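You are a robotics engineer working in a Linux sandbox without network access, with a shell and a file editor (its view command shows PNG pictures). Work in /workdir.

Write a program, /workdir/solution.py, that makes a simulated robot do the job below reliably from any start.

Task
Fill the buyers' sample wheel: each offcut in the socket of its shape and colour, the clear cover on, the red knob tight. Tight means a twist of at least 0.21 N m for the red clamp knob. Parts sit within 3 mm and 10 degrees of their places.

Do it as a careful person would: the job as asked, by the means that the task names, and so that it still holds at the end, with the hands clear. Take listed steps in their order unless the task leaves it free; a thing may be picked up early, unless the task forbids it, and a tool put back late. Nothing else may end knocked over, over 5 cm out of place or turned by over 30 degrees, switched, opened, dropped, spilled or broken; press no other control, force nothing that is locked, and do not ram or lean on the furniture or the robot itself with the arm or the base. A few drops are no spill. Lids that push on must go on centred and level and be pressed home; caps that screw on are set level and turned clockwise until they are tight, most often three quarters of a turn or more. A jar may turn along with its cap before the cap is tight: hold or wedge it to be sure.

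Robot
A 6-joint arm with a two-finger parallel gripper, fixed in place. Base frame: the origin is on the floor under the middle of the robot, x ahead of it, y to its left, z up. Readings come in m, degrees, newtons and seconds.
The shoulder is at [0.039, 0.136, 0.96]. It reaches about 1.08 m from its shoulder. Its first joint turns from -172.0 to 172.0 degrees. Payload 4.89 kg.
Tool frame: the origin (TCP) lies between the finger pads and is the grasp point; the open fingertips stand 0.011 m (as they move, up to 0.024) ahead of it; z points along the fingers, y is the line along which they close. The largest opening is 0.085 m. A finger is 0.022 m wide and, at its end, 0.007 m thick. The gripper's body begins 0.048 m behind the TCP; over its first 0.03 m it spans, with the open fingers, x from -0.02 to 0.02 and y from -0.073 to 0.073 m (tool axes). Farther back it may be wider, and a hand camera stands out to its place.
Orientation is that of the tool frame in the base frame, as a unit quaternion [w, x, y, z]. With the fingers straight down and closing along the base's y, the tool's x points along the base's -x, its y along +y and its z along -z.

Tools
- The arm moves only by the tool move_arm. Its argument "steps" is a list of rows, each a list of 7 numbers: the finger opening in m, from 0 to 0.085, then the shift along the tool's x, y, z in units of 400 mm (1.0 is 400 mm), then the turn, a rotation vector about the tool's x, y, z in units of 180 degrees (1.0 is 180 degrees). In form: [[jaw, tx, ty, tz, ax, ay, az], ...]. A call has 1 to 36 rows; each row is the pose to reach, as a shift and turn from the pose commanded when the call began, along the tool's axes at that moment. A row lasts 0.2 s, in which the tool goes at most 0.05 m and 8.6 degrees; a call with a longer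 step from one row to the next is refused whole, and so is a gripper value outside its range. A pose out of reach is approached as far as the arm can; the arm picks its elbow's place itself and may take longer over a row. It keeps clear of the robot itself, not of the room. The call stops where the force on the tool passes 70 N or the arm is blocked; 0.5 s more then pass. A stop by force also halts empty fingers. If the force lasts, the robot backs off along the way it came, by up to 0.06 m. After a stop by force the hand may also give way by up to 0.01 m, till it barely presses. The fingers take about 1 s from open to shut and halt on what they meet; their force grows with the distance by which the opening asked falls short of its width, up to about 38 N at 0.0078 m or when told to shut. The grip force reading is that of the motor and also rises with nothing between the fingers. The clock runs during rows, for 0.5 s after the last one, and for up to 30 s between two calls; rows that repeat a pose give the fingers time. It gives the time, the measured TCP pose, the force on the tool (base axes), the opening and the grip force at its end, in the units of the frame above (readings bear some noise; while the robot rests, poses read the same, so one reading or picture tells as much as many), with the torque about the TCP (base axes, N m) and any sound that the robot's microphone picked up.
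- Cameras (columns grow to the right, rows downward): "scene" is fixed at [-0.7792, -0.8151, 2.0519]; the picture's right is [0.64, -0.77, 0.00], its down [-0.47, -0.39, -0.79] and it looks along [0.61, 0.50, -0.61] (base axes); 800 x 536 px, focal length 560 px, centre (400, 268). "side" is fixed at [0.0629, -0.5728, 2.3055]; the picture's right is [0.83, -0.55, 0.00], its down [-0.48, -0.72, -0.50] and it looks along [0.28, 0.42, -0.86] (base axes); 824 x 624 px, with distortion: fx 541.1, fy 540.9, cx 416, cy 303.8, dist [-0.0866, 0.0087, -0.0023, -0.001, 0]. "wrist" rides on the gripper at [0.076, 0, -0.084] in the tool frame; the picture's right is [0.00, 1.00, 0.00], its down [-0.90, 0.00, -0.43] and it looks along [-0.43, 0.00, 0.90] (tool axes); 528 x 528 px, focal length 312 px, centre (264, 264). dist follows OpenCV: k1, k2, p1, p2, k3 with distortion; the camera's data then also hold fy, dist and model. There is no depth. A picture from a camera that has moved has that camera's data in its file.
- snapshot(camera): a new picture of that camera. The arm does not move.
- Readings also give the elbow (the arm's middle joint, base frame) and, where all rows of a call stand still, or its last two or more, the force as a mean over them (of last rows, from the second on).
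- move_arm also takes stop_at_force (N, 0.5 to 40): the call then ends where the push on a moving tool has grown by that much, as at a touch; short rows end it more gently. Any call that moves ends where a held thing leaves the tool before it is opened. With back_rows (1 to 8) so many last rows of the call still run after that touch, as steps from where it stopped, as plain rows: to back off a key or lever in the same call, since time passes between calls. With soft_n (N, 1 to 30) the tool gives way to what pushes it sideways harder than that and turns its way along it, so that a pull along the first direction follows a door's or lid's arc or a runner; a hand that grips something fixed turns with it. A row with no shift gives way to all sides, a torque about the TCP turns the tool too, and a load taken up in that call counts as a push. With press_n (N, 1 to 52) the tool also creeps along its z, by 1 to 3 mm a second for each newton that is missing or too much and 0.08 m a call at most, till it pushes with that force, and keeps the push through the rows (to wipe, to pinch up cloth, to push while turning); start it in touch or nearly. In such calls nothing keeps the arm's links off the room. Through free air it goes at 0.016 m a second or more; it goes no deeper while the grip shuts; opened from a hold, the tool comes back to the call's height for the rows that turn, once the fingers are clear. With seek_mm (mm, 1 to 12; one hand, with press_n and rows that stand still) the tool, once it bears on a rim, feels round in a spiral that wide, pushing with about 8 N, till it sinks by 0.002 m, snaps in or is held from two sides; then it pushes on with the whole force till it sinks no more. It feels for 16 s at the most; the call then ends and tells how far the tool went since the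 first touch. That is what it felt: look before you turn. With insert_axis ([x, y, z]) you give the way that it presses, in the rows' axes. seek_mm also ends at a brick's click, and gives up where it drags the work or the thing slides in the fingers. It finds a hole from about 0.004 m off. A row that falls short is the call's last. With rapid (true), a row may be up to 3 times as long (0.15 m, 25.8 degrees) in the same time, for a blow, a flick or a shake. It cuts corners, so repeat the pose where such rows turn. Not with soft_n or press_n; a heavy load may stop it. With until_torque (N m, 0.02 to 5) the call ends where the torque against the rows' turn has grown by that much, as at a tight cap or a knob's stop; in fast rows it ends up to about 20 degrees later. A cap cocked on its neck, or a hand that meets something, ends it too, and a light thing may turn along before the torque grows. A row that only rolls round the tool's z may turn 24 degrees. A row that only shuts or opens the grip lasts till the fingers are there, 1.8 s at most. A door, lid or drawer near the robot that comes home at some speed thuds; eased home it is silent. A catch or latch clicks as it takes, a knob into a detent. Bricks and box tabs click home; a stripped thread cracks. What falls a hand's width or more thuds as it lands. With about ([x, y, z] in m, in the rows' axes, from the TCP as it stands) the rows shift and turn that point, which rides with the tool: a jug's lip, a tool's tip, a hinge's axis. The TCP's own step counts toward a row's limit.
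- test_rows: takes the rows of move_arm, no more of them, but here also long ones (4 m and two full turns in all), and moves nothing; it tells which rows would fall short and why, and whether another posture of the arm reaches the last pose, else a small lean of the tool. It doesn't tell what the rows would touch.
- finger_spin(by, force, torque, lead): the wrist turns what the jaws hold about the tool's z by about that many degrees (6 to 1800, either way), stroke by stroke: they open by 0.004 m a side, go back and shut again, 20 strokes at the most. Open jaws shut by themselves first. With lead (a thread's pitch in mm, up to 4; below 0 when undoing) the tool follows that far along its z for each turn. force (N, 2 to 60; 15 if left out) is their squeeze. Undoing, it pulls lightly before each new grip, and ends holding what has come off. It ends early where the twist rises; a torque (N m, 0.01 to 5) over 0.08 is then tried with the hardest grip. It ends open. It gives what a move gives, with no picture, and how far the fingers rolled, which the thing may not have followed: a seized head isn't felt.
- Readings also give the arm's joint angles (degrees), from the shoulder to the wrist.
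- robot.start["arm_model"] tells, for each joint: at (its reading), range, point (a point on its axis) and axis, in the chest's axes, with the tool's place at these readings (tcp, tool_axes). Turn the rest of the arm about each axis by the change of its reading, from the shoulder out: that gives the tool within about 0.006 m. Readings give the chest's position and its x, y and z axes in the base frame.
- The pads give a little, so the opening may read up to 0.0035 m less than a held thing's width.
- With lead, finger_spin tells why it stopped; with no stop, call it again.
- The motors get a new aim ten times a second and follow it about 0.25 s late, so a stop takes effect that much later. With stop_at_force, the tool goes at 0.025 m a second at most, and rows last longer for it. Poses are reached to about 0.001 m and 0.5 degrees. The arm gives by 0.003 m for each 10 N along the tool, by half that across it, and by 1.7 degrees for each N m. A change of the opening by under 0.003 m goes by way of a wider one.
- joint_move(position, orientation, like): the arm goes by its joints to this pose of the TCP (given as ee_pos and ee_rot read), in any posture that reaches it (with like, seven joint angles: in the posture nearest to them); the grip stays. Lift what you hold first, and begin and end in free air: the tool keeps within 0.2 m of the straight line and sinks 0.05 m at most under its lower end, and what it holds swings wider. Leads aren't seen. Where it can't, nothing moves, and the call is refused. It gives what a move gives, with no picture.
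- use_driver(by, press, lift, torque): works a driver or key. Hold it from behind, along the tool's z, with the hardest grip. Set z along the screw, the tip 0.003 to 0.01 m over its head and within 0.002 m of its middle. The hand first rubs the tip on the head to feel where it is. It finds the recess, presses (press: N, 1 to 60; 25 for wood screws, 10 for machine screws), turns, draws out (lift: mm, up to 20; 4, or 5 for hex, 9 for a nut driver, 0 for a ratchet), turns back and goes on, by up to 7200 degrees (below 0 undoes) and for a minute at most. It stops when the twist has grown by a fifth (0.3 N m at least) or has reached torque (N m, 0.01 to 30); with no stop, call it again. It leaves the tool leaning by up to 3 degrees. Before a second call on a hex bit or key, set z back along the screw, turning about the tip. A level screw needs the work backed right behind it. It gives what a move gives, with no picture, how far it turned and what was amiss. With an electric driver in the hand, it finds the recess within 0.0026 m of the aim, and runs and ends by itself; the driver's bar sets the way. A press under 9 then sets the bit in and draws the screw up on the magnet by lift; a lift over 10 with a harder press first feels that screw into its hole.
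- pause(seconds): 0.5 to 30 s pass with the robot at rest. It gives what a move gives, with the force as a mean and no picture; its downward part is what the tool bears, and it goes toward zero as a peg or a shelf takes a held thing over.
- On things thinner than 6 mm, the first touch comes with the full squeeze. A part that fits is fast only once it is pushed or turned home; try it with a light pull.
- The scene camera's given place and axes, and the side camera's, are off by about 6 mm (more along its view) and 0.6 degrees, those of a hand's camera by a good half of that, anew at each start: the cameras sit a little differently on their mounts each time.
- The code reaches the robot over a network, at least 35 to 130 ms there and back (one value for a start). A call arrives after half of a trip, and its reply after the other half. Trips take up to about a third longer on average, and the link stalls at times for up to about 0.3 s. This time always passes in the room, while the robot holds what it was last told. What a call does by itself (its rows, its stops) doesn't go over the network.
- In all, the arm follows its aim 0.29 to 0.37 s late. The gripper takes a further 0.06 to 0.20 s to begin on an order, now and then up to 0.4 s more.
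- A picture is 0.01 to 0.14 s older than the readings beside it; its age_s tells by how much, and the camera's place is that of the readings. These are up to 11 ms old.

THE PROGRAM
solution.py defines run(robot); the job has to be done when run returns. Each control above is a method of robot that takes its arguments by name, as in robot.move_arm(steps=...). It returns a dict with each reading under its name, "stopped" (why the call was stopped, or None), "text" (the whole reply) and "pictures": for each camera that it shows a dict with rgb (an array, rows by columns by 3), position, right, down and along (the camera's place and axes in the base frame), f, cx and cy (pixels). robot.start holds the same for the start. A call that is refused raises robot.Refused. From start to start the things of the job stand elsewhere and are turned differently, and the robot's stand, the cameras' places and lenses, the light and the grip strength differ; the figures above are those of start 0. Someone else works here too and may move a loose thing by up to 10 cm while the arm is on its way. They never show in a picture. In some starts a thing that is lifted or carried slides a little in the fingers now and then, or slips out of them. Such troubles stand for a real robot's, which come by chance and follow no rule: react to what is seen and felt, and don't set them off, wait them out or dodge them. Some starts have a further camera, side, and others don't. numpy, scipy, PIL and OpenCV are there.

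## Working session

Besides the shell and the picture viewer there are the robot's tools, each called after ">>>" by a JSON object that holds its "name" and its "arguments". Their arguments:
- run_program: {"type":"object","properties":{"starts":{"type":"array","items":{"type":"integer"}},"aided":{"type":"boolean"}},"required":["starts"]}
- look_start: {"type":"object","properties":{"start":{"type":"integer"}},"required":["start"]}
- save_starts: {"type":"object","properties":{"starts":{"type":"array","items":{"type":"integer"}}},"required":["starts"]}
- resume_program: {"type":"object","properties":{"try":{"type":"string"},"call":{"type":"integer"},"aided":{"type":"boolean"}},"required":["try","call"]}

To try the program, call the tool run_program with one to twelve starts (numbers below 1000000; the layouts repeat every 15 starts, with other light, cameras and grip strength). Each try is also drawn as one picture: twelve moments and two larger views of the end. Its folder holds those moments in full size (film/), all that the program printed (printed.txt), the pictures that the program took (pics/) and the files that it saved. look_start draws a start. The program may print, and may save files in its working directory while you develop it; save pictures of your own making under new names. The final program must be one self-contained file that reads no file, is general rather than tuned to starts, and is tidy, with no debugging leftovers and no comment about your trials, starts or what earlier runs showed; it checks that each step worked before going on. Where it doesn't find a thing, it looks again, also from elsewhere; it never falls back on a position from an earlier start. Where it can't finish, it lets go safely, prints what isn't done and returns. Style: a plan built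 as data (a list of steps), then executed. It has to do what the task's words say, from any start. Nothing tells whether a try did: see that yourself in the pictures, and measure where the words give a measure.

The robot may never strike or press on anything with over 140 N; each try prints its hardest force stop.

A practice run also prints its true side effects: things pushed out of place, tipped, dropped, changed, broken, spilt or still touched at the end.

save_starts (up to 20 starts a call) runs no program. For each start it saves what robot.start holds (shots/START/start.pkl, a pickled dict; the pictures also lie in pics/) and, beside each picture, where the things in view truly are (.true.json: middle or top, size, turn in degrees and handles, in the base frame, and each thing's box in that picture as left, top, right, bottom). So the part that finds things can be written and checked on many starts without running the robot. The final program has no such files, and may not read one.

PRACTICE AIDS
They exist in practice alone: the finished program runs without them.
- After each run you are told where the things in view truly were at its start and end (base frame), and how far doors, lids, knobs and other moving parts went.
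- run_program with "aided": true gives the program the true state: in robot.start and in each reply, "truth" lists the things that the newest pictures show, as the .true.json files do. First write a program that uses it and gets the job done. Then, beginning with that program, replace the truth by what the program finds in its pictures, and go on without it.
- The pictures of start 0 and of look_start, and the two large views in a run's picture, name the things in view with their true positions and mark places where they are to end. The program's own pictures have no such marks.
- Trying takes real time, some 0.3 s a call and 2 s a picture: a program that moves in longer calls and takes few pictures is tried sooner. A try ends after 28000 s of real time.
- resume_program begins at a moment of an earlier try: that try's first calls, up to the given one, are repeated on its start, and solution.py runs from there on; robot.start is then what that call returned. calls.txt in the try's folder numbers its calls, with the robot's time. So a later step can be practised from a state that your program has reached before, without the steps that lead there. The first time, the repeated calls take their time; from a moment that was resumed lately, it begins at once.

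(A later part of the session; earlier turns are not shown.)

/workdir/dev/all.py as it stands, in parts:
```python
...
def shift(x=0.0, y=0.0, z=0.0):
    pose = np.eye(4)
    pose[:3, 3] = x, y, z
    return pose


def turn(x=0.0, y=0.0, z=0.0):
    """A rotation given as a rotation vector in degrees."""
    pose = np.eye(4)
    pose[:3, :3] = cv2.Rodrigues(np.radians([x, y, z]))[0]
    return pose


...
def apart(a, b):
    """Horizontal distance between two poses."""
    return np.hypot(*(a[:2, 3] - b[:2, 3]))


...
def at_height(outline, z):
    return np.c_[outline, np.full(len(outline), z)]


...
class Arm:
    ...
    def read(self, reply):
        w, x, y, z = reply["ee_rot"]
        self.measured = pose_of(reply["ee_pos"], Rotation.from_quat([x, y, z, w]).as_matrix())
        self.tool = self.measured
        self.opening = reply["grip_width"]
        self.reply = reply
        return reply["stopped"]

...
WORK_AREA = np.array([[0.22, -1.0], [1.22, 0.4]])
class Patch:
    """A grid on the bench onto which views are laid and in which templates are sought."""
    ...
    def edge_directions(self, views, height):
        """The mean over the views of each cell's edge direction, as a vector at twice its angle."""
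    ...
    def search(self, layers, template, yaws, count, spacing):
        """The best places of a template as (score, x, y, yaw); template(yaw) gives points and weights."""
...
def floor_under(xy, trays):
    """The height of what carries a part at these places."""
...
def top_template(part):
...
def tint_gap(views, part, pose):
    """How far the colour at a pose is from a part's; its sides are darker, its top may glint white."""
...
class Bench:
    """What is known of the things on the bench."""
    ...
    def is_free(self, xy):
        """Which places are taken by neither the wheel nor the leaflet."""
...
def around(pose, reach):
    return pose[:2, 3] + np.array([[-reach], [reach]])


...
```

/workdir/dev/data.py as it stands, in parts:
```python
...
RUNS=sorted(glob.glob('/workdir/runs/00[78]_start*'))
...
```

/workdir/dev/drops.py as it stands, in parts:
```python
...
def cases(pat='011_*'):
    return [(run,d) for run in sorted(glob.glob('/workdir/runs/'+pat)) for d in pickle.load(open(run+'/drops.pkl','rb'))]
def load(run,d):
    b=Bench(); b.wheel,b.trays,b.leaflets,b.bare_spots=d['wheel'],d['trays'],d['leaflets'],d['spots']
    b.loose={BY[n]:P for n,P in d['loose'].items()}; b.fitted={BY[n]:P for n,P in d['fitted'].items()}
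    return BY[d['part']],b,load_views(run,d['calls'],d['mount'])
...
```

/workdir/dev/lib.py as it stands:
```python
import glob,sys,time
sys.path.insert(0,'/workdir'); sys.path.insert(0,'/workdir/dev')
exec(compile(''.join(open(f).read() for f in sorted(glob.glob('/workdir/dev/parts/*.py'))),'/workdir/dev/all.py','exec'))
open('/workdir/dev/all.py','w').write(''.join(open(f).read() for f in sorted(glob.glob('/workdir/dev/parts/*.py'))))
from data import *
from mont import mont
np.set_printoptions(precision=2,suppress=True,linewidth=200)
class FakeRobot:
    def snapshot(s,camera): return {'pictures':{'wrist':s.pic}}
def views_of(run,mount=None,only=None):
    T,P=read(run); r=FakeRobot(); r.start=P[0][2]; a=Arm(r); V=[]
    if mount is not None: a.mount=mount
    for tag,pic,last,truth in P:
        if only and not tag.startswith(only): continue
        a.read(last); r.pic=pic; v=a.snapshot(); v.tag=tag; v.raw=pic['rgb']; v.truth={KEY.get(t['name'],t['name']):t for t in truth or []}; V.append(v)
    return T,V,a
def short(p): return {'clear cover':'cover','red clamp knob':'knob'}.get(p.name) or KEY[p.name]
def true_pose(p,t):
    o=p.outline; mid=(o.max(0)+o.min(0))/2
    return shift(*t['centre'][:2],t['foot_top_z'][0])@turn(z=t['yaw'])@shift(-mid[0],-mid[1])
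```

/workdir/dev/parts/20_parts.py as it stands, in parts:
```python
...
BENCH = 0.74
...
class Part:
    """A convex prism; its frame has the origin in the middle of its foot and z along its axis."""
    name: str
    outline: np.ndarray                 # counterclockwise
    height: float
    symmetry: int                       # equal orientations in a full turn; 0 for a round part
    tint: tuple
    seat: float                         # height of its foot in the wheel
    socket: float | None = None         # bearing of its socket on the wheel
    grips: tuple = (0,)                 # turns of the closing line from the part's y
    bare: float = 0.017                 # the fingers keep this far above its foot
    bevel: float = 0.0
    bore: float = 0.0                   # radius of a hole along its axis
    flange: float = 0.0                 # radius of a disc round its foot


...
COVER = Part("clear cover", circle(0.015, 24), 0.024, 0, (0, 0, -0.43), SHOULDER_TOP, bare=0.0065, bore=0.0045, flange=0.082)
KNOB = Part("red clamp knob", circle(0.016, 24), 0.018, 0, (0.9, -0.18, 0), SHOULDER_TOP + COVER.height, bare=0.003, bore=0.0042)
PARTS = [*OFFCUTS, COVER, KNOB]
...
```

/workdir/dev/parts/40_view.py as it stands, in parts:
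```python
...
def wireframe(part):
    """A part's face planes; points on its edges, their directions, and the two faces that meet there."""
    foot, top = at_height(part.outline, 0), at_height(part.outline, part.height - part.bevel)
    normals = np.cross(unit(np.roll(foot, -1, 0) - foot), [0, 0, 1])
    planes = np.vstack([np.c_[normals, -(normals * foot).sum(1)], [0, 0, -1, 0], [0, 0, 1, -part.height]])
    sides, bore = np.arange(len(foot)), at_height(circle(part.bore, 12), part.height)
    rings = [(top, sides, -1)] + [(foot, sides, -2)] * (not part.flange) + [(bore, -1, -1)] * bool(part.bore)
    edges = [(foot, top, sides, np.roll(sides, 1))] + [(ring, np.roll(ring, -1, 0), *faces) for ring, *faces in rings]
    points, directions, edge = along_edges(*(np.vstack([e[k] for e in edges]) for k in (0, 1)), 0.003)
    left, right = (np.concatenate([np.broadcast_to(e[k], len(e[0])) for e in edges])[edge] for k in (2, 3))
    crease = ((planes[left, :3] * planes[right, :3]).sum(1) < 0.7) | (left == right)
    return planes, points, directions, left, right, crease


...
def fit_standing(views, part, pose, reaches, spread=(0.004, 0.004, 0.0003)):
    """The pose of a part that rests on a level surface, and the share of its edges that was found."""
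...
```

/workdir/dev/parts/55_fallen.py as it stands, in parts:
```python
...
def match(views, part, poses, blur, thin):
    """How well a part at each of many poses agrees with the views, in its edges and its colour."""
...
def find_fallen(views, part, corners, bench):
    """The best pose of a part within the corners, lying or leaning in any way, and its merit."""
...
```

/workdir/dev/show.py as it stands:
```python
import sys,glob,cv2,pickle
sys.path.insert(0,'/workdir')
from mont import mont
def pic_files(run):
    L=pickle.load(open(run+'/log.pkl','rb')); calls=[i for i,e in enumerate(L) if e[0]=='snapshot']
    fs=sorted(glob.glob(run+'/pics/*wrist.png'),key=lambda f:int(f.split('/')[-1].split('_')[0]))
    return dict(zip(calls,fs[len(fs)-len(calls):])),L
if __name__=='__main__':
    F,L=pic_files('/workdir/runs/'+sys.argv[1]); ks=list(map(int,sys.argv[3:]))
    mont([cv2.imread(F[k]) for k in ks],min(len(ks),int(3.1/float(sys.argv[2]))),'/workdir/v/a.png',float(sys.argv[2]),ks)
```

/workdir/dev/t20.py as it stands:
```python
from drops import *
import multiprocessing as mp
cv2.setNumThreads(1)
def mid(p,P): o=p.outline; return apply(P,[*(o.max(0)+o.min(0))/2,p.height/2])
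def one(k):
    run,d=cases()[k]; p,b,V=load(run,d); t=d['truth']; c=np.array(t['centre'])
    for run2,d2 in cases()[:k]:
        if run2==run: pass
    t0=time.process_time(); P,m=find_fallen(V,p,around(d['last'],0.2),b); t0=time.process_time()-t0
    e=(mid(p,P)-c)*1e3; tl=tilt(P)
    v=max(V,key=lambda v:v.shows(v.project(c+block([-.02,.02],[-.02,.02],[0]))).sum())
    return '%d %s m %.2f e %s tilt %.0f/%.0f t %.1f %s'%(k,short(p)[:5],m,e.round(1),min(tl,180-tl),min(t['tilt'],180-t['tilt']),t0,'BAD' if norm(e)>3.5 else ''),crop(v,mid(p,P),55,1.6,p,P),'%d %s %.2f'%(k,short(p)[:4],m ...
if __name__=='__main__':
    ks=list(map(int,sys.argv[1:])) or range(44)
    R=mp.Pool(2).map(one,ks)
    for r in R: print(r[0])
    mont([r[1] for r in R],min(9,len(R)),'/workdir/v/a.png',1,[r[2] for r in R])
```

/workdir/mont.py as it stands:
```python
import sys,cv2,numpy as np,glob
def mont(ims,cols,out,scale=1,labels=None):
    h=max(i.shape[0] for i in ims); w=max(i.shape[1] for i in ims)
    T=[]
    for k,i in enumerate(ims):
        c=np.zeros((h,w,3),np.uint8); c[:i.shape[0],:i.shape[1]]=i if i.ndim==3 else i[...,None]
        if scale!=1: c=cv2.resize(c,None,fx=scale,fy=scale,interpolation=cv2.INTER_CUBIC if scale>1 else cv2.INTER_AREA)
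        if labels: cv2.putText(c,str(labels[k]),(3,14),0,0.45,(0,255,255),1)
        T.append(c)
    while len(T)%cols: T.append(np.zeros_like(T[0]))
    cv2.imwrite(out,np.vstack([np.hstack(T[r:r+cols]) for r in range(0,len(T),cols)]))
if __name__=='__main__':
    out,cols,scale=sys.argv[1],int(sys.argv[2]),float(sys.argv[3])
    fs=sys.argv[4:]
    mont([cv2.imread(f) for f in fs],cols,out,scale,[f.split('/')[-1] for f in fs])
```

View /workdir/v/a.png

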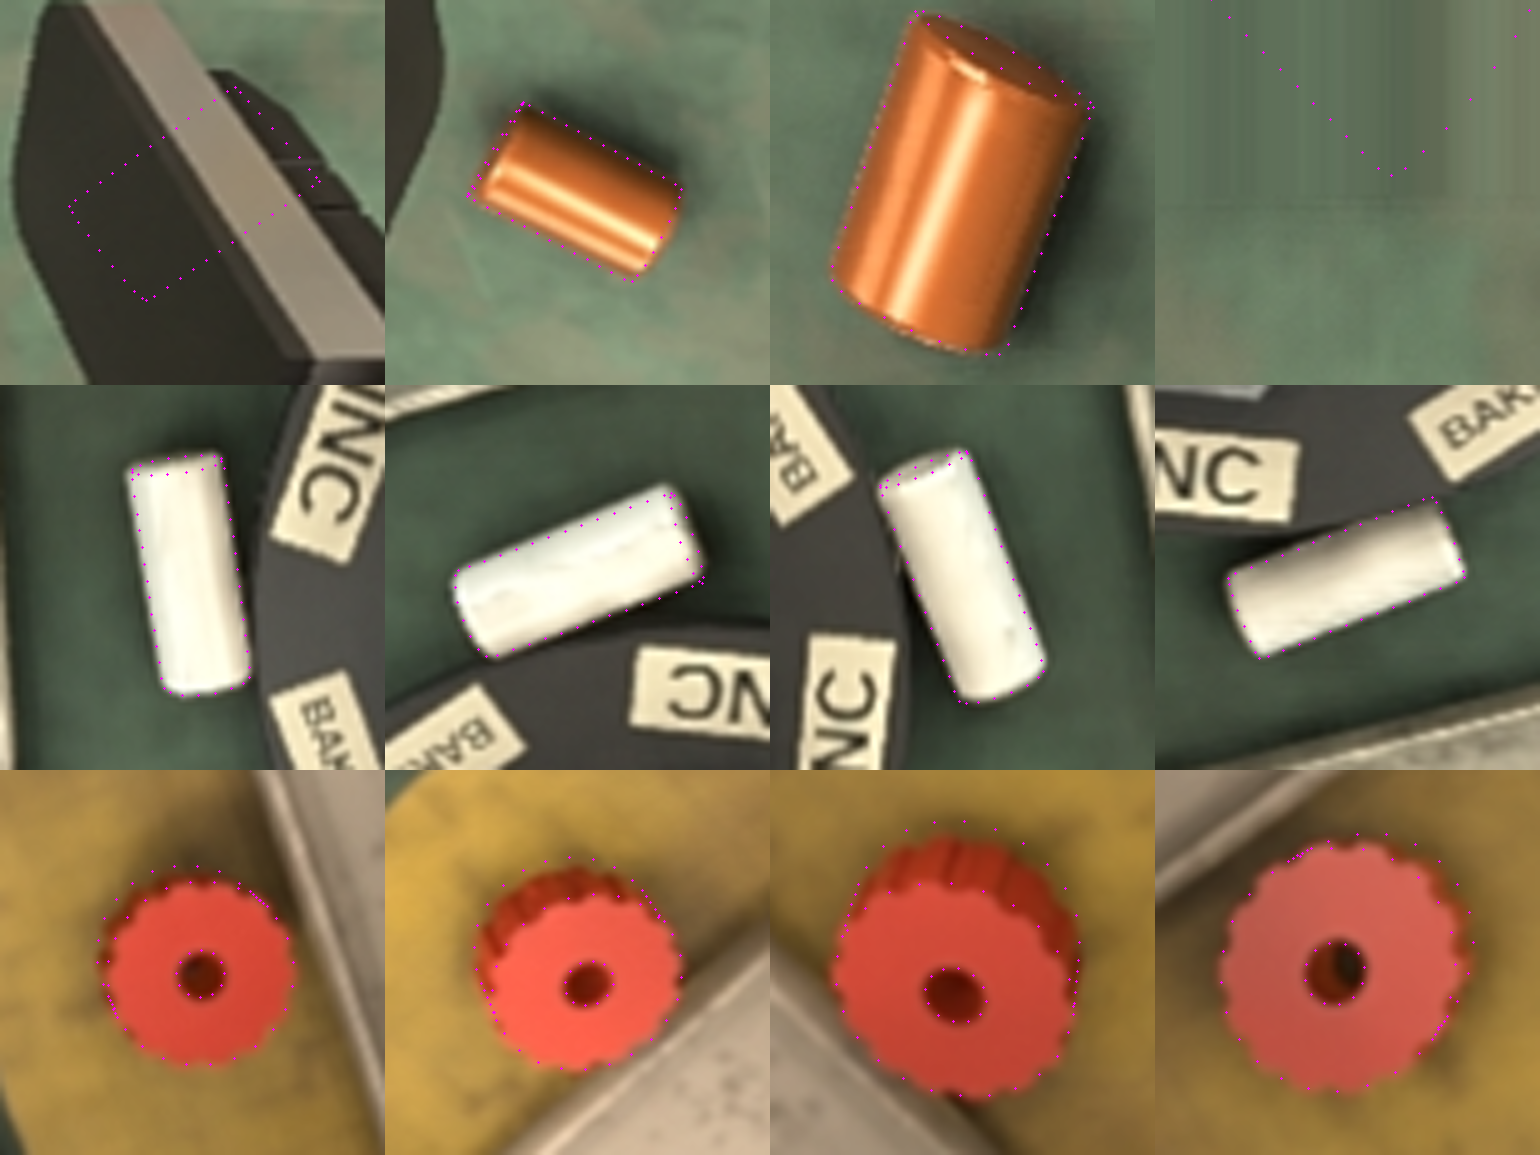

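```bash
cd /workdir/dev
cat data.py; for f in t10.py t11.py t12.py t13.py; do echo "--- $f"; cat $f; done
```

```text
import pickle,glob,numpy as np
KEY={'sample wheel':'wheel','brass hexagon':'brass','aluminium square':'aluminium','copper round':'copper','cast iron pentagon':'iron','nylon rod':'nylon','rusty steel flat':'steel','zinc triangle':'zinc','bakelite oval':'bakelite','lead half round':'lead','clear cover disc':'cover','red clamp knob':'knob'}
RUNS=sorted(glob.glob('/workdir/runs/00[78]_start*'))
def read(run):
    L=pickle.load(open(run+'/log.pkl','rb')); T={}; P=[]
    for n,k,r,_ in L:
        for t in r.get('truth',[]): T.setdefault(KEY.get(t['name'],t['name']),t)
        if 'ee_pos' in r: last=r
        if n=='snapshot': P.append((k.get('tag',''),r['pictures']['wrist'],last,r.get('truth')))
    return T,P
--- t10.py
from lib import *
R=pickle.load(open('/workdir/dev/sight.pkl','rb'))
for ws,wg in((0.5,0.3),(0.3,0.3),(0.5,0.15),(1,0.3)):
  print(ws,wg)
  for p in PARTS:
    tr=[];fa=[];mg=[]
    for run,t,T,F,W,L in R:
        P=true_pose(p,T[short(p)]); f=F[short(p)]
        m=[(c[0]+ws*c[1]-wg*c[2],c) for c in f if apart(c[3],W[0])>0.1]
        a=max(x for x,c in m if apart(c[3],P)<0.006); 
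        b,c=max([(x,c) for x,c in m if apart(c[3],P)>=0.016] or [(0,f[0])],key=lambda e:e[0])
        who=min(PARTS,key=lambda q:apart(c[3],true_pose(q,T[short(q)]))); d=apart(c[3],true_pose(who,T[short(who)]))
        tr.append(a); fa.append((b,short(who) if d<0.02 else '-',run[-2:])); mg.append(a-b)
    print('  ',short(p).ljust(10),'true min %.2f med %.2f'%(min(tr),np.median(tr)),'margin %.2f'%min(mg),['%.2f %s %s'%e for e in sorted(fa)[::-1][:3]], 'bg %.2f'%max([e[0] for e in fa if e[1]=='-'] or [0]))
--- t11.py
from lib import *
M=pickle.load(open('/workdir/dev/mounts.pkl','rb'))
R={r[0]:r for r in pickle.load(open('/workdir/dev/sight.pkl','rb'))}
S={};ims=[]
def draw(v,p,P,sc=3,half=45):
    c=v.project(apply(P,[[0,0,p.height/2]]))[0]
    im=cv2.resize(cv2.getRectSubPix(v.raw[...,::-1].copy(),(2*half+1,2*half+1),tuple(map(float,c))),None,fx=sc,fy=sc,interpolation=cv2.INTER_CUBIC)
    pts,_=part_edges(p,(inverse(P)@v.camera)[:3,3])
    for q in (v.project(apply(P,pts))-c+half+0.5)*sc-0.5: cv2.circle(im,tuple(np.round(q).astype(int)),1,(255,0,255),-1)
    return im
for run in RUNS:
    T,V,a=views_of(run,M[run])
    for p in PARTS:
        w=p.name.split()[0]; vs=[v for v in V if v.tag in('far '+w,'near '+w)]
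        if len(vs)<2: continue
        P=true_pose(p,vs[0].truth.get(short(p),T[short(p)]))
        P0=shift(*np.random.normal(0,0.002,2))@P@turn(z=np.random.normal(0,4))
        res=[]
        for use in (vs[:1],vs[1:],vs):
            Q,s=fit_standing(use,p,P0,(8,5,3,2,1.5))
            res.append(np.r_[(Q[:2,3]-P[:2,3])*1e3,wrap(heading(Q[:3,0])-heading(P[:3,0]),360/p.symmetry) if p.symmetry else 0,s])
        S.setdefault(short(p),[]).append(np.r_[res[2],res[0][:3]-res[1][:3],tint_gap(tint_of(vs,p,Q),p)])
        if run==RUNS[3] or run==RUNS[9]: ims.append(draw(vs[1],p,Q))
for n,s in S.items(): s=np.array(s); print(n.ljust(10),len(s),'rms',np.sqrt((s**2).mean(0)),'max',np.abs(s).max(0),'minsup %.2f'%s[:,3].min())
mont(ims,6,'/workdir/v/a.png',1)
--- t12.py
from lib import *
import dataclasses
M=pickle.load(open('/workdir/dev/mounts.pkl','rb'))
S={}
for run in RUNS:
    T,V,a=views_of(run,M[run])
    if run.endswith('23'):
        for v in V: print(v.tag,v.tool[:3,3],v.truth.get('iron',{}).get('centre'))
    for p in PARTS:
        w=p.name.split()[0]; vs=[v for v in V if v.tag in('far '+w,'near '+w)]
        if len(vs)<2: continue
        P=true_pose(p,vs[0].truth.get(short(p),T[short(p)]))
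        P,s=fit_standing(vs,p,P,(3,2,1.5))
        def tc(view,q): return inverse(view.camera)@P@shift(q[0],q[1])@turn(z=q[2])@np.diag([1+q[3],1+q[4],1+q[5],1])
        q=dataclasses.replace(p,flange=0)
        f,s2=fit_edges(vs,lambda e:part_edges(q,e),tc,[0.003,0.003,5 if p.symmetry else .01,0.05,0.05,0.05],(2,2,1.5))
        ext=p.outline.max(0)-p.outline.min(0)
        S.setdefault(short(p),[]).append(np.r_[ext*f[3:5]*1e3,p.height*f[5]*1e3,s,s2])
        if p.flange:
            Q=P@shift(f[0],f[1])
            ring=lambda e: round_outline(circle(0.082,90),0.003,0.005)
            f,s=fit_edges(vs,ring,lambda view,q:inverse(view.camera)@Q@shift(0,0,q[0])@np.diag([1+q[1],1+q[1],1,1]),[0.004,0.03],(4,3,2,1.5))
            S.setdefault('flange',[]).append([f[0]*1e3,f[1]*82,s])
for n,s in S.items(): print(n.ljust(10),np.median(s,0),np.std(s,0))
--- t13.py
from lib import *
from multiprocessing import Pool
def bench_of(T):
    b=Bench(); P=lambda t,o=0: shift(*t['centre'][:2],BENCH)@turn(z=t['yaw']+o)
    b.wheel=P(T['wheel']); b.trays=[P(T[n],90) for n in('offcut tray','cover tray')]; b.leaflets=[P(T['sample wheel leaflet'],90)]
    b.loose={p:true_pose(p,T[short(p)]) for p in PARTS}; return b
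def one(run):
    T,P=read(run); b=bench_of(T); out=[]; t=time.time(); tool=shift(.7,-.3,.9)@DOWN
    for p in PARTS:
        o=b.obstacles(p); rise=0.055
        r=plan_move(p,b.loose[p],alike(p,b.wheel@socket_frame(p)@shift(z=0.008 if p is KNOB else 0)),rise,o)
        if r is None: out.append(short(p)[:3]+' NONE(%.2f)'%norm(b.loose[p][:2,3]-ARM_BASE[:2]))
        else:
            g,pk,gl=r; hand=hand_spheres(g.width+PLAY); car=np.vstack([hand_spheres(g.width),placed(g.in_hand,part_spheres(p))])
            try:
                r1=route(tool,hovering(g.tool(pk)),hand,b.obstacles(),0.04); tool=shift(z=rise)@g.tool(gl)
                r2=route(shift(z=0.055)@g.tool(pk),tool,car,o,0.025); z='%.0f'%(max((x@g.in_hand)[2,3] for x in r2)*1e3-740)
            except Trouble: z='NOROUTE'
            out.append('%s %.0f/%.0f/%.0f/%s'%(short(p)[:3],g.cost,o.room(g.tool(pk),hand)*1e3,o.room(g.tool(gl),hand)*1e3,z))
        del b.loose[p]; b.fitted[p]=socket_frame(p)
    return run[-2:]+' %.0fs '%(time.time()-t)+' | '.join(out)
if __name__=='__main__':
    for r in Pool(2).map(one,RUNS): print(r)
```

```bash
cd /workdir/dev && python - <<'E'
p='parts/20_parts.py'; s=open(p).read()
s=s.replace("    bevel: float = 0.0\n","    bevel: float = 0.0\n    boss: float = 0.0                   # height of a narrower step at its foot\n")
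s=s.replace("bare=0.003, bore=0.0042)","bare=0.003, boss=0.005, bore=0.0042)")
open(p,'w').write(s)
p='parts/40_view.py'; s=open(p).read()
s=s.replace("""    foot, top = at_height(part.outline, 0), at_height(part.outline, part.height - part.bevel)
    normals""","""    foot, top = at_height(part.outline, part.boss + part.bevel), at_height(part.outline, part.height - part.bevel)
    normals""")
s=s.replace("[0, 0, -1, 0], [0, 0, 1, -part.height]","[0, 0, -1, part.boss], [0, 0, 1, -part.height]")
open(p,'w').write(s)
E
cat > t22.py <<'E'
from lib import *
import multiprocessing as mp
cv2.setNumThreads(1)
M=pickle.load(open('/workdir/dev/mounts.pkl','rb'))
def cands(views,parts,corners,trays,is_free):
    patch=Patch(corners,0.00125); floor=floor_under(patch.xy,trays); free=is_free(patch.xy)[...,None]
    fields={h:patch.edge_directions(views,floor+h)*free for h in {p.height for p in parts}}; out=[]
    for part in parts:
        yaws=range(0,360//part.symmetry,10) if part.symmetry else [0]
        for score,x,y,yaw in patch.search(fields[part.height],top_template(part),yaws,10,0.015):
            pose=shift(x,y,floor_under(np.array([x,y]),trays))@turn(z=yaw); g=tint_gap(views,part,pose)
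            m0=match(views,part,pose[None],1.2,1)[0]
            pose,sup=fit_standing(views,part,pose,(3,2,1.5))
            out.append((part.name,pose,score,g,sup,match(views,part,pose[None],0.6,1)[0],m0))
    return out
def one(run):
    T,V,a=views_of(run,M[run]); b=Bench(); P=lambda t,o=0: shift(*t['centre'][:2],BENCH)@turn(z=t['yaw']+o)
    b.wheel=P(T['wheel']); b.trays=[P(T[n],90) for n in('offcut tray','cover tray')]; b.leaflets=[P(T['sample wheel leaflet'],90)]
    R=[('survey',run,{p.name:true_pose(p,T[short(p)]) for p in PARTS},None,cands(V[:8],PARTS,WORK_AREA,b.trays,b.is_free))]
    T=dict(T)
    for v in V[8:]:
        T.update(v.truth)
        if v.tag[:3] in('far','nea'):
            p=[p for p in PARTS if p.name.split()[0]==v.tag.split()[1]][0]; tp={q.name:true_pose(q,T[short(q)]) for q in PARTS}
            R.append((v.tag[:3],run,tp,p.name,cands([v],PARTS,around(tp[p.name],0.12),b.trays,b.is_free)))
    return R
if __name__=='__main__':
    pickle.dump(sum(mp.Pool(2).map(one,RUNS),[]),open('cand.pkl','wb'))
E
cat > t23.py <<'E'
from lib import *
R=pickle.load(open('cand.pkl','rb'))
F={'old':lambda c:c[2]-0.3*c[3]+0.4*c[4],'new':lambda c:c[5]+0.4*c[4],'new+top':lambda c:c[5]+0.4*c[4]+0.5*(c[2]-.7),'m0':lambda c:c[6]}
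for kind in (('survey',),('far','nea')):
  for fn,f in F.items():
    print(kind,fn); row=[]
    for p in PARTS:
        tr=[];bg=[];ot=[]
        for k,run,tp,tgt,C in R:
            if k not in kind: continue
            C=[c for c in C if c[0]==p.name]
            if tgt in(None,p.name): tr.append(max([f(c) for c in C if apart(c[1],tp[p.name])<0.005] or [-1]))
            bg+=[f(c) for c in C if all(apart(c[1],q)>0.016 for q in tp.values())]
            ot+=[f(c) for c in C if any(apart(c[1],q)<0.016 for n,q in tp.items() if n!=p.name)]
        row.append('%s T%.2f/%.2f/%.2f B%.2f O%.2f'%(short(p)[:4],*np.sort(tr)[:2],np.median(tr),max(bg),max(ot)))
    print('   ',' | '.join(row))
E
export OMP_NUM_THREADS=1 OPENBLAS_NUM_THREADS=1; time python t22.py && python t23.py
```

```text
multiprocessing.pool.RemoteTraceback: 
"""
Traceback (most recent call last):
  File "/workdir/dev/t22.py", line 24, in one
    p=[p for p in PARTS if p.name.split()[0]==v.tag.split()[1]][0]; tp={q.name:true_pose(q,T[short(q)]) for q in PARTS}
      ~~~~~~~~~~~~~~~~~~~~~~~~~~~~~~~~~~~~~~~~~~~~~~~~~~~~~~~~~^^^
IndexError: list index out of range
"""

The above exception was the direct cause of the following exception:

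Traceback (most recent call last):
  File "/workdir/dev/t22.py", line 28, in <module>
    pickle.dump(sum(mp.Pool(2).map(one,RUNS),[]),open('cand.pkl','wb'))
                    ~~~~~~~~~~~~~~^^^^^^^^^^
IndexError: list index out of range

real	6m50.507s
user	9m33.259s
sys	0m11.622s
```

```bash
cd /workdir/dev && python - <<'E'
from data import *
print(sorted({t for r in RUNS[:1]+RUNS[-1:] for t,*_ in read(r)[1]}))
E
sed -i "s/if v.tag\[:3\] in('far','nea'):/if v.tag[:3] in('far','nea') and any(p.name.split()[0]==v.tag.split()[1] for p in PARTS):/" t22.py
export OMP_NUM_THREADS=1 OPENBLAS_NUM_THREADS=1; (python t22.py && python t23.py) > t23.out 2>&1 &
```

```text
['calib', 'far aluminium', 'far bakelite', 'far brass', 'far cast', 'far clear', 'far copper', 'far lead', 'far nylon', 'far offcut', 'far red', 'far rusty', 'far zinc', 'near aluminium', 'near bakelite', 'near brass', 'near cast', 'near clear', 'near copper', 'near lead', 'near nylon', 'near offcut', 'near red', 'near rusty', 'near zinc', 'survey']
```

```bash
cd /workdir/dev && python - <<'E'
from drops import *
run,d=cases()[19]; p,b,V=load(run,d)
mont([v.raw[...,::-1] for v in V[:2]]+[cv2.imread('/workdir/start0/pics/000_side.png')[:528,100:700]],3,'/workdir/v/a.png',0.9)
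print({t['name'] for r in RUNS for n,k,x,_ in pickle.load(open(r+'/log.pkl','rb'))[:12] for t in x.get('truth',[])})
E
```

```text
{'clear cover disc', 'copper round', 'lead half round', 'cover tray', 'bakelite oval', 'rusty steel flat', 'nylon rod', 'red clamp knob', 'brass hexagon', 'offcut tray', 'zinc triangle', 'aluminium square', 'sample wheel', 'cast iron pentagon'}
```

View /workdir/v/a.png

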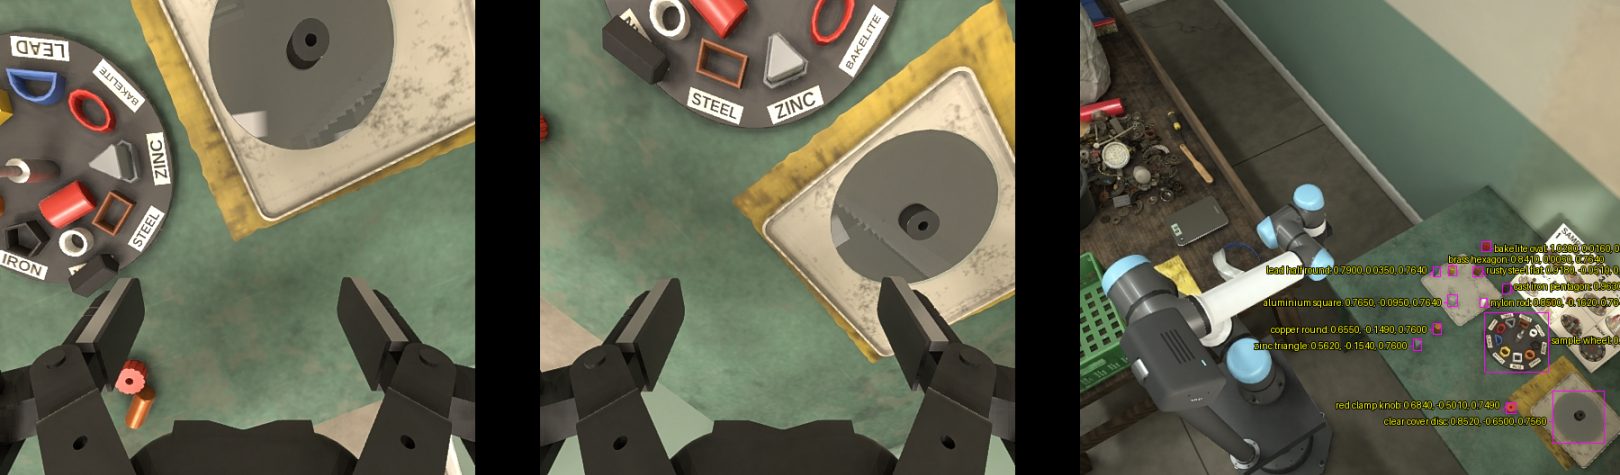

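```bash
cd /workdir/dev && sleep 420; cat t23.out
```

```text
('survey',) old
    copp T0.79/0.81/0.91 B0.32 O0.65 | alum T0.80/0.80/0.95 B0.55 O0.56 | bras T0.60/0.78/0.84 B0.33 O0.54 | stee T0.77/0.77/0.88 B0.51 O0.37 | nylo T0.79/0.79/0.96 B0.47 O0.52 | iron T0.78/0.84/0.90 B0.39 O0.54 | lead T0.91/0.93/0.98 B0.45 O0.59 | bake T0.77/0.87/0.92 B0.40 O0.56 | zinc T0.77/0.78/0.85 B0.42 O0.46 | cove T0.64/0.66/0.86 B0.36 O0.58 | knob T0.87/0.88/0.93 B0.24 O0.60
('survey',) new
    copp T0.70/0.80/1.16 B-0.01 O0.86 | alum T0.70/0.81/0.99 B0.24 O0.82 | bras T0.43/0.87/0.99 B0.06 O0.60 | stee T0.69/0.72/1.07 B0.25 O0.53 | nylo T0.80/0.81/1.16 B-0.01 O0.69 | iron T0.70/0.85/1.06 B0.18 O0.78 | lead T0.73/0.75/1.16 B0.21 O0.91 | bake T0.80/0.82/1.18 B0.09 O0.77 | zinc T0.64/0.85/1.06 B0.38 O0.84 | cove T0.71/0.95/1.16 B0.17 O0.67 | knob T0.71/0.71/1.16 B0.40 O0.63
('survey',) new+top
    copp T0.73/0.86/1.17 B-0.14 O0.89 | alum T0.74/0.83/1.00 B0.06 O0.64 | bras T0.39/0.83/1.00 B-0.11 O0.54 | stee T0.65/0.71/1.03 B0.08 O0.45 | nylo T0.77/0.84/1.16 B-0.14 O0.60 | iron T0.72/0.80/1.06 B-0.00 O0.66 | lead T0.76/0.78/1.21 B0.07 O0.81 | bake T0.85/0.87/1.20 B-0.02 O0.71 | zinc T0.58/0.84/1.04 B0.27 O0.72 | cove T0.67/0.85/1.12 B-0.03 O0.65 | knob T0.73/0.76/1.20 B0.22 O0.50
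('survey',) m0
    copp T0.43/0.49/0.92 B-0.13 O0.74 | alum T0.38/0.53/0.73 B0.17 O0.64 | bras T0.26/0.55/0.75 B-0.07 O0.53 | stee T0.39/0.39/0.77 B0.11 O0.43 | nylo T0.45/0.61/0.87 B-0.02 O0.57 | iron T0.32/0.57/0.79 B0.07 O0.60 | lead T0.44/0.46/0.89 B0.14 O0.64 | bake T0.50/0.50/0.95 B0.03 O0.56 | zinc T0.39/0.64/0.77 B0.21 O0.58 | cove T0.40/0.64/0.81 B0.13 O0.65 | knob T0.46/0.46/0.87 B0.30 O0.62
('far', 'nea') old
    copp T0.75/0.82/0.92 B0.44 O0.59 | alum T0.65/0.70/0.99 B0.59 O0.55 | bras T0.73/0.75/0.86 B0.44 O0.51 | stee T0.75/0.81/0.90 B0.53 O0.48 | nylo T0.69/0.87/1.00 B0.70 O0.66 | iron T-1.00/0.93/0.98 B0.43 O0.46 | lead T0.93/0.95/1.04 B0.65 O0.63 | bake T0.80/0.87/0.95 B0.47 O0.64 | zinc T0.72/0.74/0.82 B0.65 O0.54 | cove T0.85/0.86/0.99 B0.45 O0.55 | knob T0.61/0.61/0.80 B0.37 O0.68
('far', 'nea') new
    copp T1.22/1.24/1.35 B0.74 O0.99 | alum T0.80/0.92/1.33 B0.87 O1.03 | bras T0.88/1.02/1.22 B0.75 O0.72 | stee T1.23/1.24/1.37 B0.79 O0.67 | nylo T1.24/1.25/1.42 B0.97 O0.79 | iron T-1.00/1.25/1.40 B0.71 O0.99 | lead T1.21/1.25/1.43 B0.99 O0.97 | bake T1.29/1.31/1.40 B0.72 O0.92 | zinc T1.03/1.04/1.18 B1.02 O0.89 | cove T1.15/1.18/1.40 B0.83 O0.94 | knob T0.94/1.00/1.17 B0.78 O0.95
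('far', 'nea') new+top
    copp T1.22/1.24/1.37 B0.57 O0.96 | alum T0.77/0.87/1.32 B0.73 O0.82 | bras T0.88/1.02/1.22 B0.56 O0.65 | stee T1.19/1.23/1.33 B0.71 O0.54 | nylo T1.20/1.27/1.44 B0.85 O0.65 | iron T-1.00/1.24/1.38 B0.51 O0.79 | lead T1.22/1.26/1.44 B0.85 O0.89 | bake T1.32/1.33/1.41 B0.57 O0.82 | zinc T0.98/1.00/1.15 B0.93 O0.74 | cove T1.13/1.16/1.40 B0.64 O0.71 | knob T0.93/0.96/1.16 B0.55 O0.96
('far', 'nea') m0
    copp T0.90/0.91/1.04 B0.58 O0.77 | alum T0.73/0.74/0.90 B0.70 O0.77 | bras T0.57/0.69/0.87 B0.65 O0.53 | stee T0.88/0.90/0.98 B0.61 O0.64 | nylo T0.86/0.92/1.09 B0.69 O0.65 | iron T-1.00/0.84/0.96 B0.56 O0.78 | lead T0.80/0.81/1.02 B0.78 O0.82 | bake T0.96/0.98/1.05 B0.60 O0.70 | zinc T0.77/0.83/0.93 B0.69 O0.69 | cove T0.84/0.85/1.03 B0.67 O0.71 | knob T0.81/0.86/0.92 B0.66 O0.85
```

```bash
cd /workdir && ls dev/parts
sed -n 1,400p dev/parts/60_room.py | head -120; grep -h "fit_wheel" runs/010_start3[2-6]/trace.txt | awk '{print $3}' | sort -n | head -8 | tr '\n' ' '; grep -h "fit_held" runs/010_start3[2-6]/trace.txt | awk '{print $3}' | sort -n | head -30 | tr '\n' ' '
```

```text
10_head.py
20_parts.py
30_arm.py
40_view.py
50_find.py
55_fallen.py
60_room.py
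70_job.py
# ---------------------------------------------------------------------------- room to move

class Obstacles:
    """Convex prisms, each given as (pose, outline, height), on top of the bench."""

    def __init__(self, prisms):
        prisms = [(shift(z=BENCH - 1), rectangle(9, 9), 1), *prisms]
        self.frames = np.array([inverse(pose)[:3] for pose, _, _ in prisms])
        self.heights = np.array([[height] for _, _, height in prisms])
        walls = []
        for _, outline, _ in prisms:
            normals = unit(np.roll(outline, -1, 0) - outline)[:, ::-1] * [1, -1]
            walls.append(np.resize(np.c_[normals, -(normals * outline).sum(1)], (24, 3)))
        self.walls = np.array(walls)

    def clearance(self, spheres):
        """The smallest gap between any of the spheres and an obstacle."""
        local = self.frames[..., :3] @ spheres[:, :3].T + self.frames[..., 3:]
        beside = (self.walls[..., :2] @ local[:, :2] + self.walls[..., 2:]).max(1)
        beyond = np.maximum(-local[:, 2], local[:, 2] - self.heights)
        return (np.hypot(np.maximum(beside, 0), np.maximum(beyond, 0)) - spheres[:, 3]).min()

    def room(self, tool, carried):
        """The clearance of the arm and of the spheres that ride on the tool; negative out of reach."""
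        if not reachable(tool):
            return -1.0
        return self.clearance(np.vstack([placed(tool, carried), arm_spheres(tool)]))


def part_spheres(part):
    spheres = [np.c_[round_outline(part.outline * 0.85, z, 0.006)[0]] for z in np.linspace(0.002, part.height, 4)]
    spheres += [round_outline(circle(radius, 36), 0.002, 0.007)[0] for radius in np.arange(part.flange, 0.02, -0.01)]
    centres = np.vstack(spheres)
    return np.c_[centres, np.full(len(centres), 0.002)]


def route(start, goal, carried, obstacles, step):
    """The lowest and most direct way that keeps clear; it may rise, and draw in to turn the hand."""
    def aside(tool, rise, pull):
        outward = (tool[:3, 3] - ARM_BASE) * [1, 1, 0]
        return shift(*unit(outward) * -np.clip(norm(outward) - 0.5, 0, pull)) @ shift(z=rise) @ tool

    least = min(0.012, *(0.8 * max(obstacles.room(end, carried), 0.0005) for end in (start, goal)))
    detours = [(rise, pull) for rise in (0, 0.02, 0.05, 0.1, 0.2) for pull in (0, 0.05, 0.12, 0.25)]
    for rise, pull in sorted(detours, key=lambda detour: 2 * detour[0] + detour[1]):
        level = max(start[2, 3], goal[2, 3]) + rise
        for rises in ([(0, 0)] if rise == 0 else []) + [(level - start[2, 3], level - goal[2, 3])]:
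            stops = [start, aside(start, rises[0], pull), aside(goal, rises[1], pull), goal]
            legs = [leg for leg in zip(stops, stops[1:]) if not np.allclose(*leg)]
            if all(obstacles.room(pose, carried) >= least for leg in legs for pose in between(*leg, 0.01)):
                return [pose for leg in legs for pose in between(*leg, step)]
    raise Trouble("there is no clear way for the arm")


# ---------------------------------------------------------------------------- grips

LEANS = (0, 10, -10, 20, -20, 28, 36, 44)   # about the closing line; positive lifts the camera
PLAY = 0.011                                # opening beyond a part's width
LIFT = 0.055                                # takes a part over those that stand about


@dataclass
class Grip:
    in_hand: np.ndarray                     # the part in the tool frame
    width: float
    cost: float

    def tool(self, pose):
        return pose @ inverse(self.in_hand)


def grips_on(part):
    """The ways to hold an upright part, best first; a part's symmetry adds none."""
    for lean in LEANS:
        for rank, bearing in enumerate(part.grips):
            for flip in (0, 180) if part.symmetry % 2 else (0,):
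                outline = apply(turn(z=-bearing - flip), at_height(part.outline, 0))
                low, high = outline.min(0), outline.max(0)
                width, edge = high[1] - low[1], 0.011 * lean / 60
                tip = part.bare + (0.011 - abs(edge)) * abs(np.sin(np.radians(lean)))
                tool = (turn(z=bearing + flip) @ shift(*(low + high)[:2] / 2, tip) @ DOWN @ turn(y=lean)
                        @ shift(edge, 0, -fingertips_ahead(width)))
                yield Grip(inverse(tool), width, max(lean, -1.5 * lean) + 12 * rank)


def alike(part, pose):
    """The poses that a part's symmetry makes equal to this one."""
    return [pose @ turn(z=angle) for angle in np.arange(0, 360, 360 / (part.symmetry or 24))]


def hovering(tool):
    return shift(z=0.045) @ tool @ shift(z=-0.035)


def best_of(poses, grip, obstacles, above):
    """Of several poses of a part, the one at which the hand has most ease, as (cost, pose)."""
    hand = hand_spheres(grip.width + PLAY)
    options = [(np.inf, None)]
    for pose in poses:
        tool = grip.tool(pose)
        if all(obstacles.room(on_way, hand) > 0.0015 for on_way in (tool, *above(tool))):
            room, joints = obstacles.room(shift(z=0.005) @ tool, hand), wrist_chain(tool)[0]
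            strain = abs(joints[5]) / 40 + max(0, 30 - joints[2]) / 2
            options.append((4000 * max(0, 0.007 - room) + strain, pose))
    return min(options, key=lambda option: option[0])


def plan_move(part, pose, goals, rise, obstacles):
    """The best grip that takes a part from its pose down onto one of the goals: grip, pose, goal."""
    best = np.inf, None
    for grip in grips_on(part):
        if grip.cost < best[0]:
            pick_cost, pick = best_of(alike(part, pose), grip, obstacles,
                                      lambda tool: [shift(z=LIFT) @ tool, hovering(tool)])
            if grip.cost + pick_cost < best[0]:
                goal_cost, goal = best_of(goals, grip, obstacles, lambda tool: [shift(z=rise) @ tool])
                if (cost := grip.cost + pick_cost + goal_cost) < best[0]:
                    best = cost, (grip, pick, goal)
    return best[1]

0.31 0.34 0.35 0.37 0.42 0.42 0.44 0.50 0.19 0.25 0.29 0.29 0.30 0.32 0.32 0.34 0.34 0.36 0.37 0.38 0.39 0.39 0.40 0.43 0.43 0.43 0.43 0.44 0.45 0.45 0.45 0.46 0.46 0.46 0.46 0.47 0.47 0.47 
```

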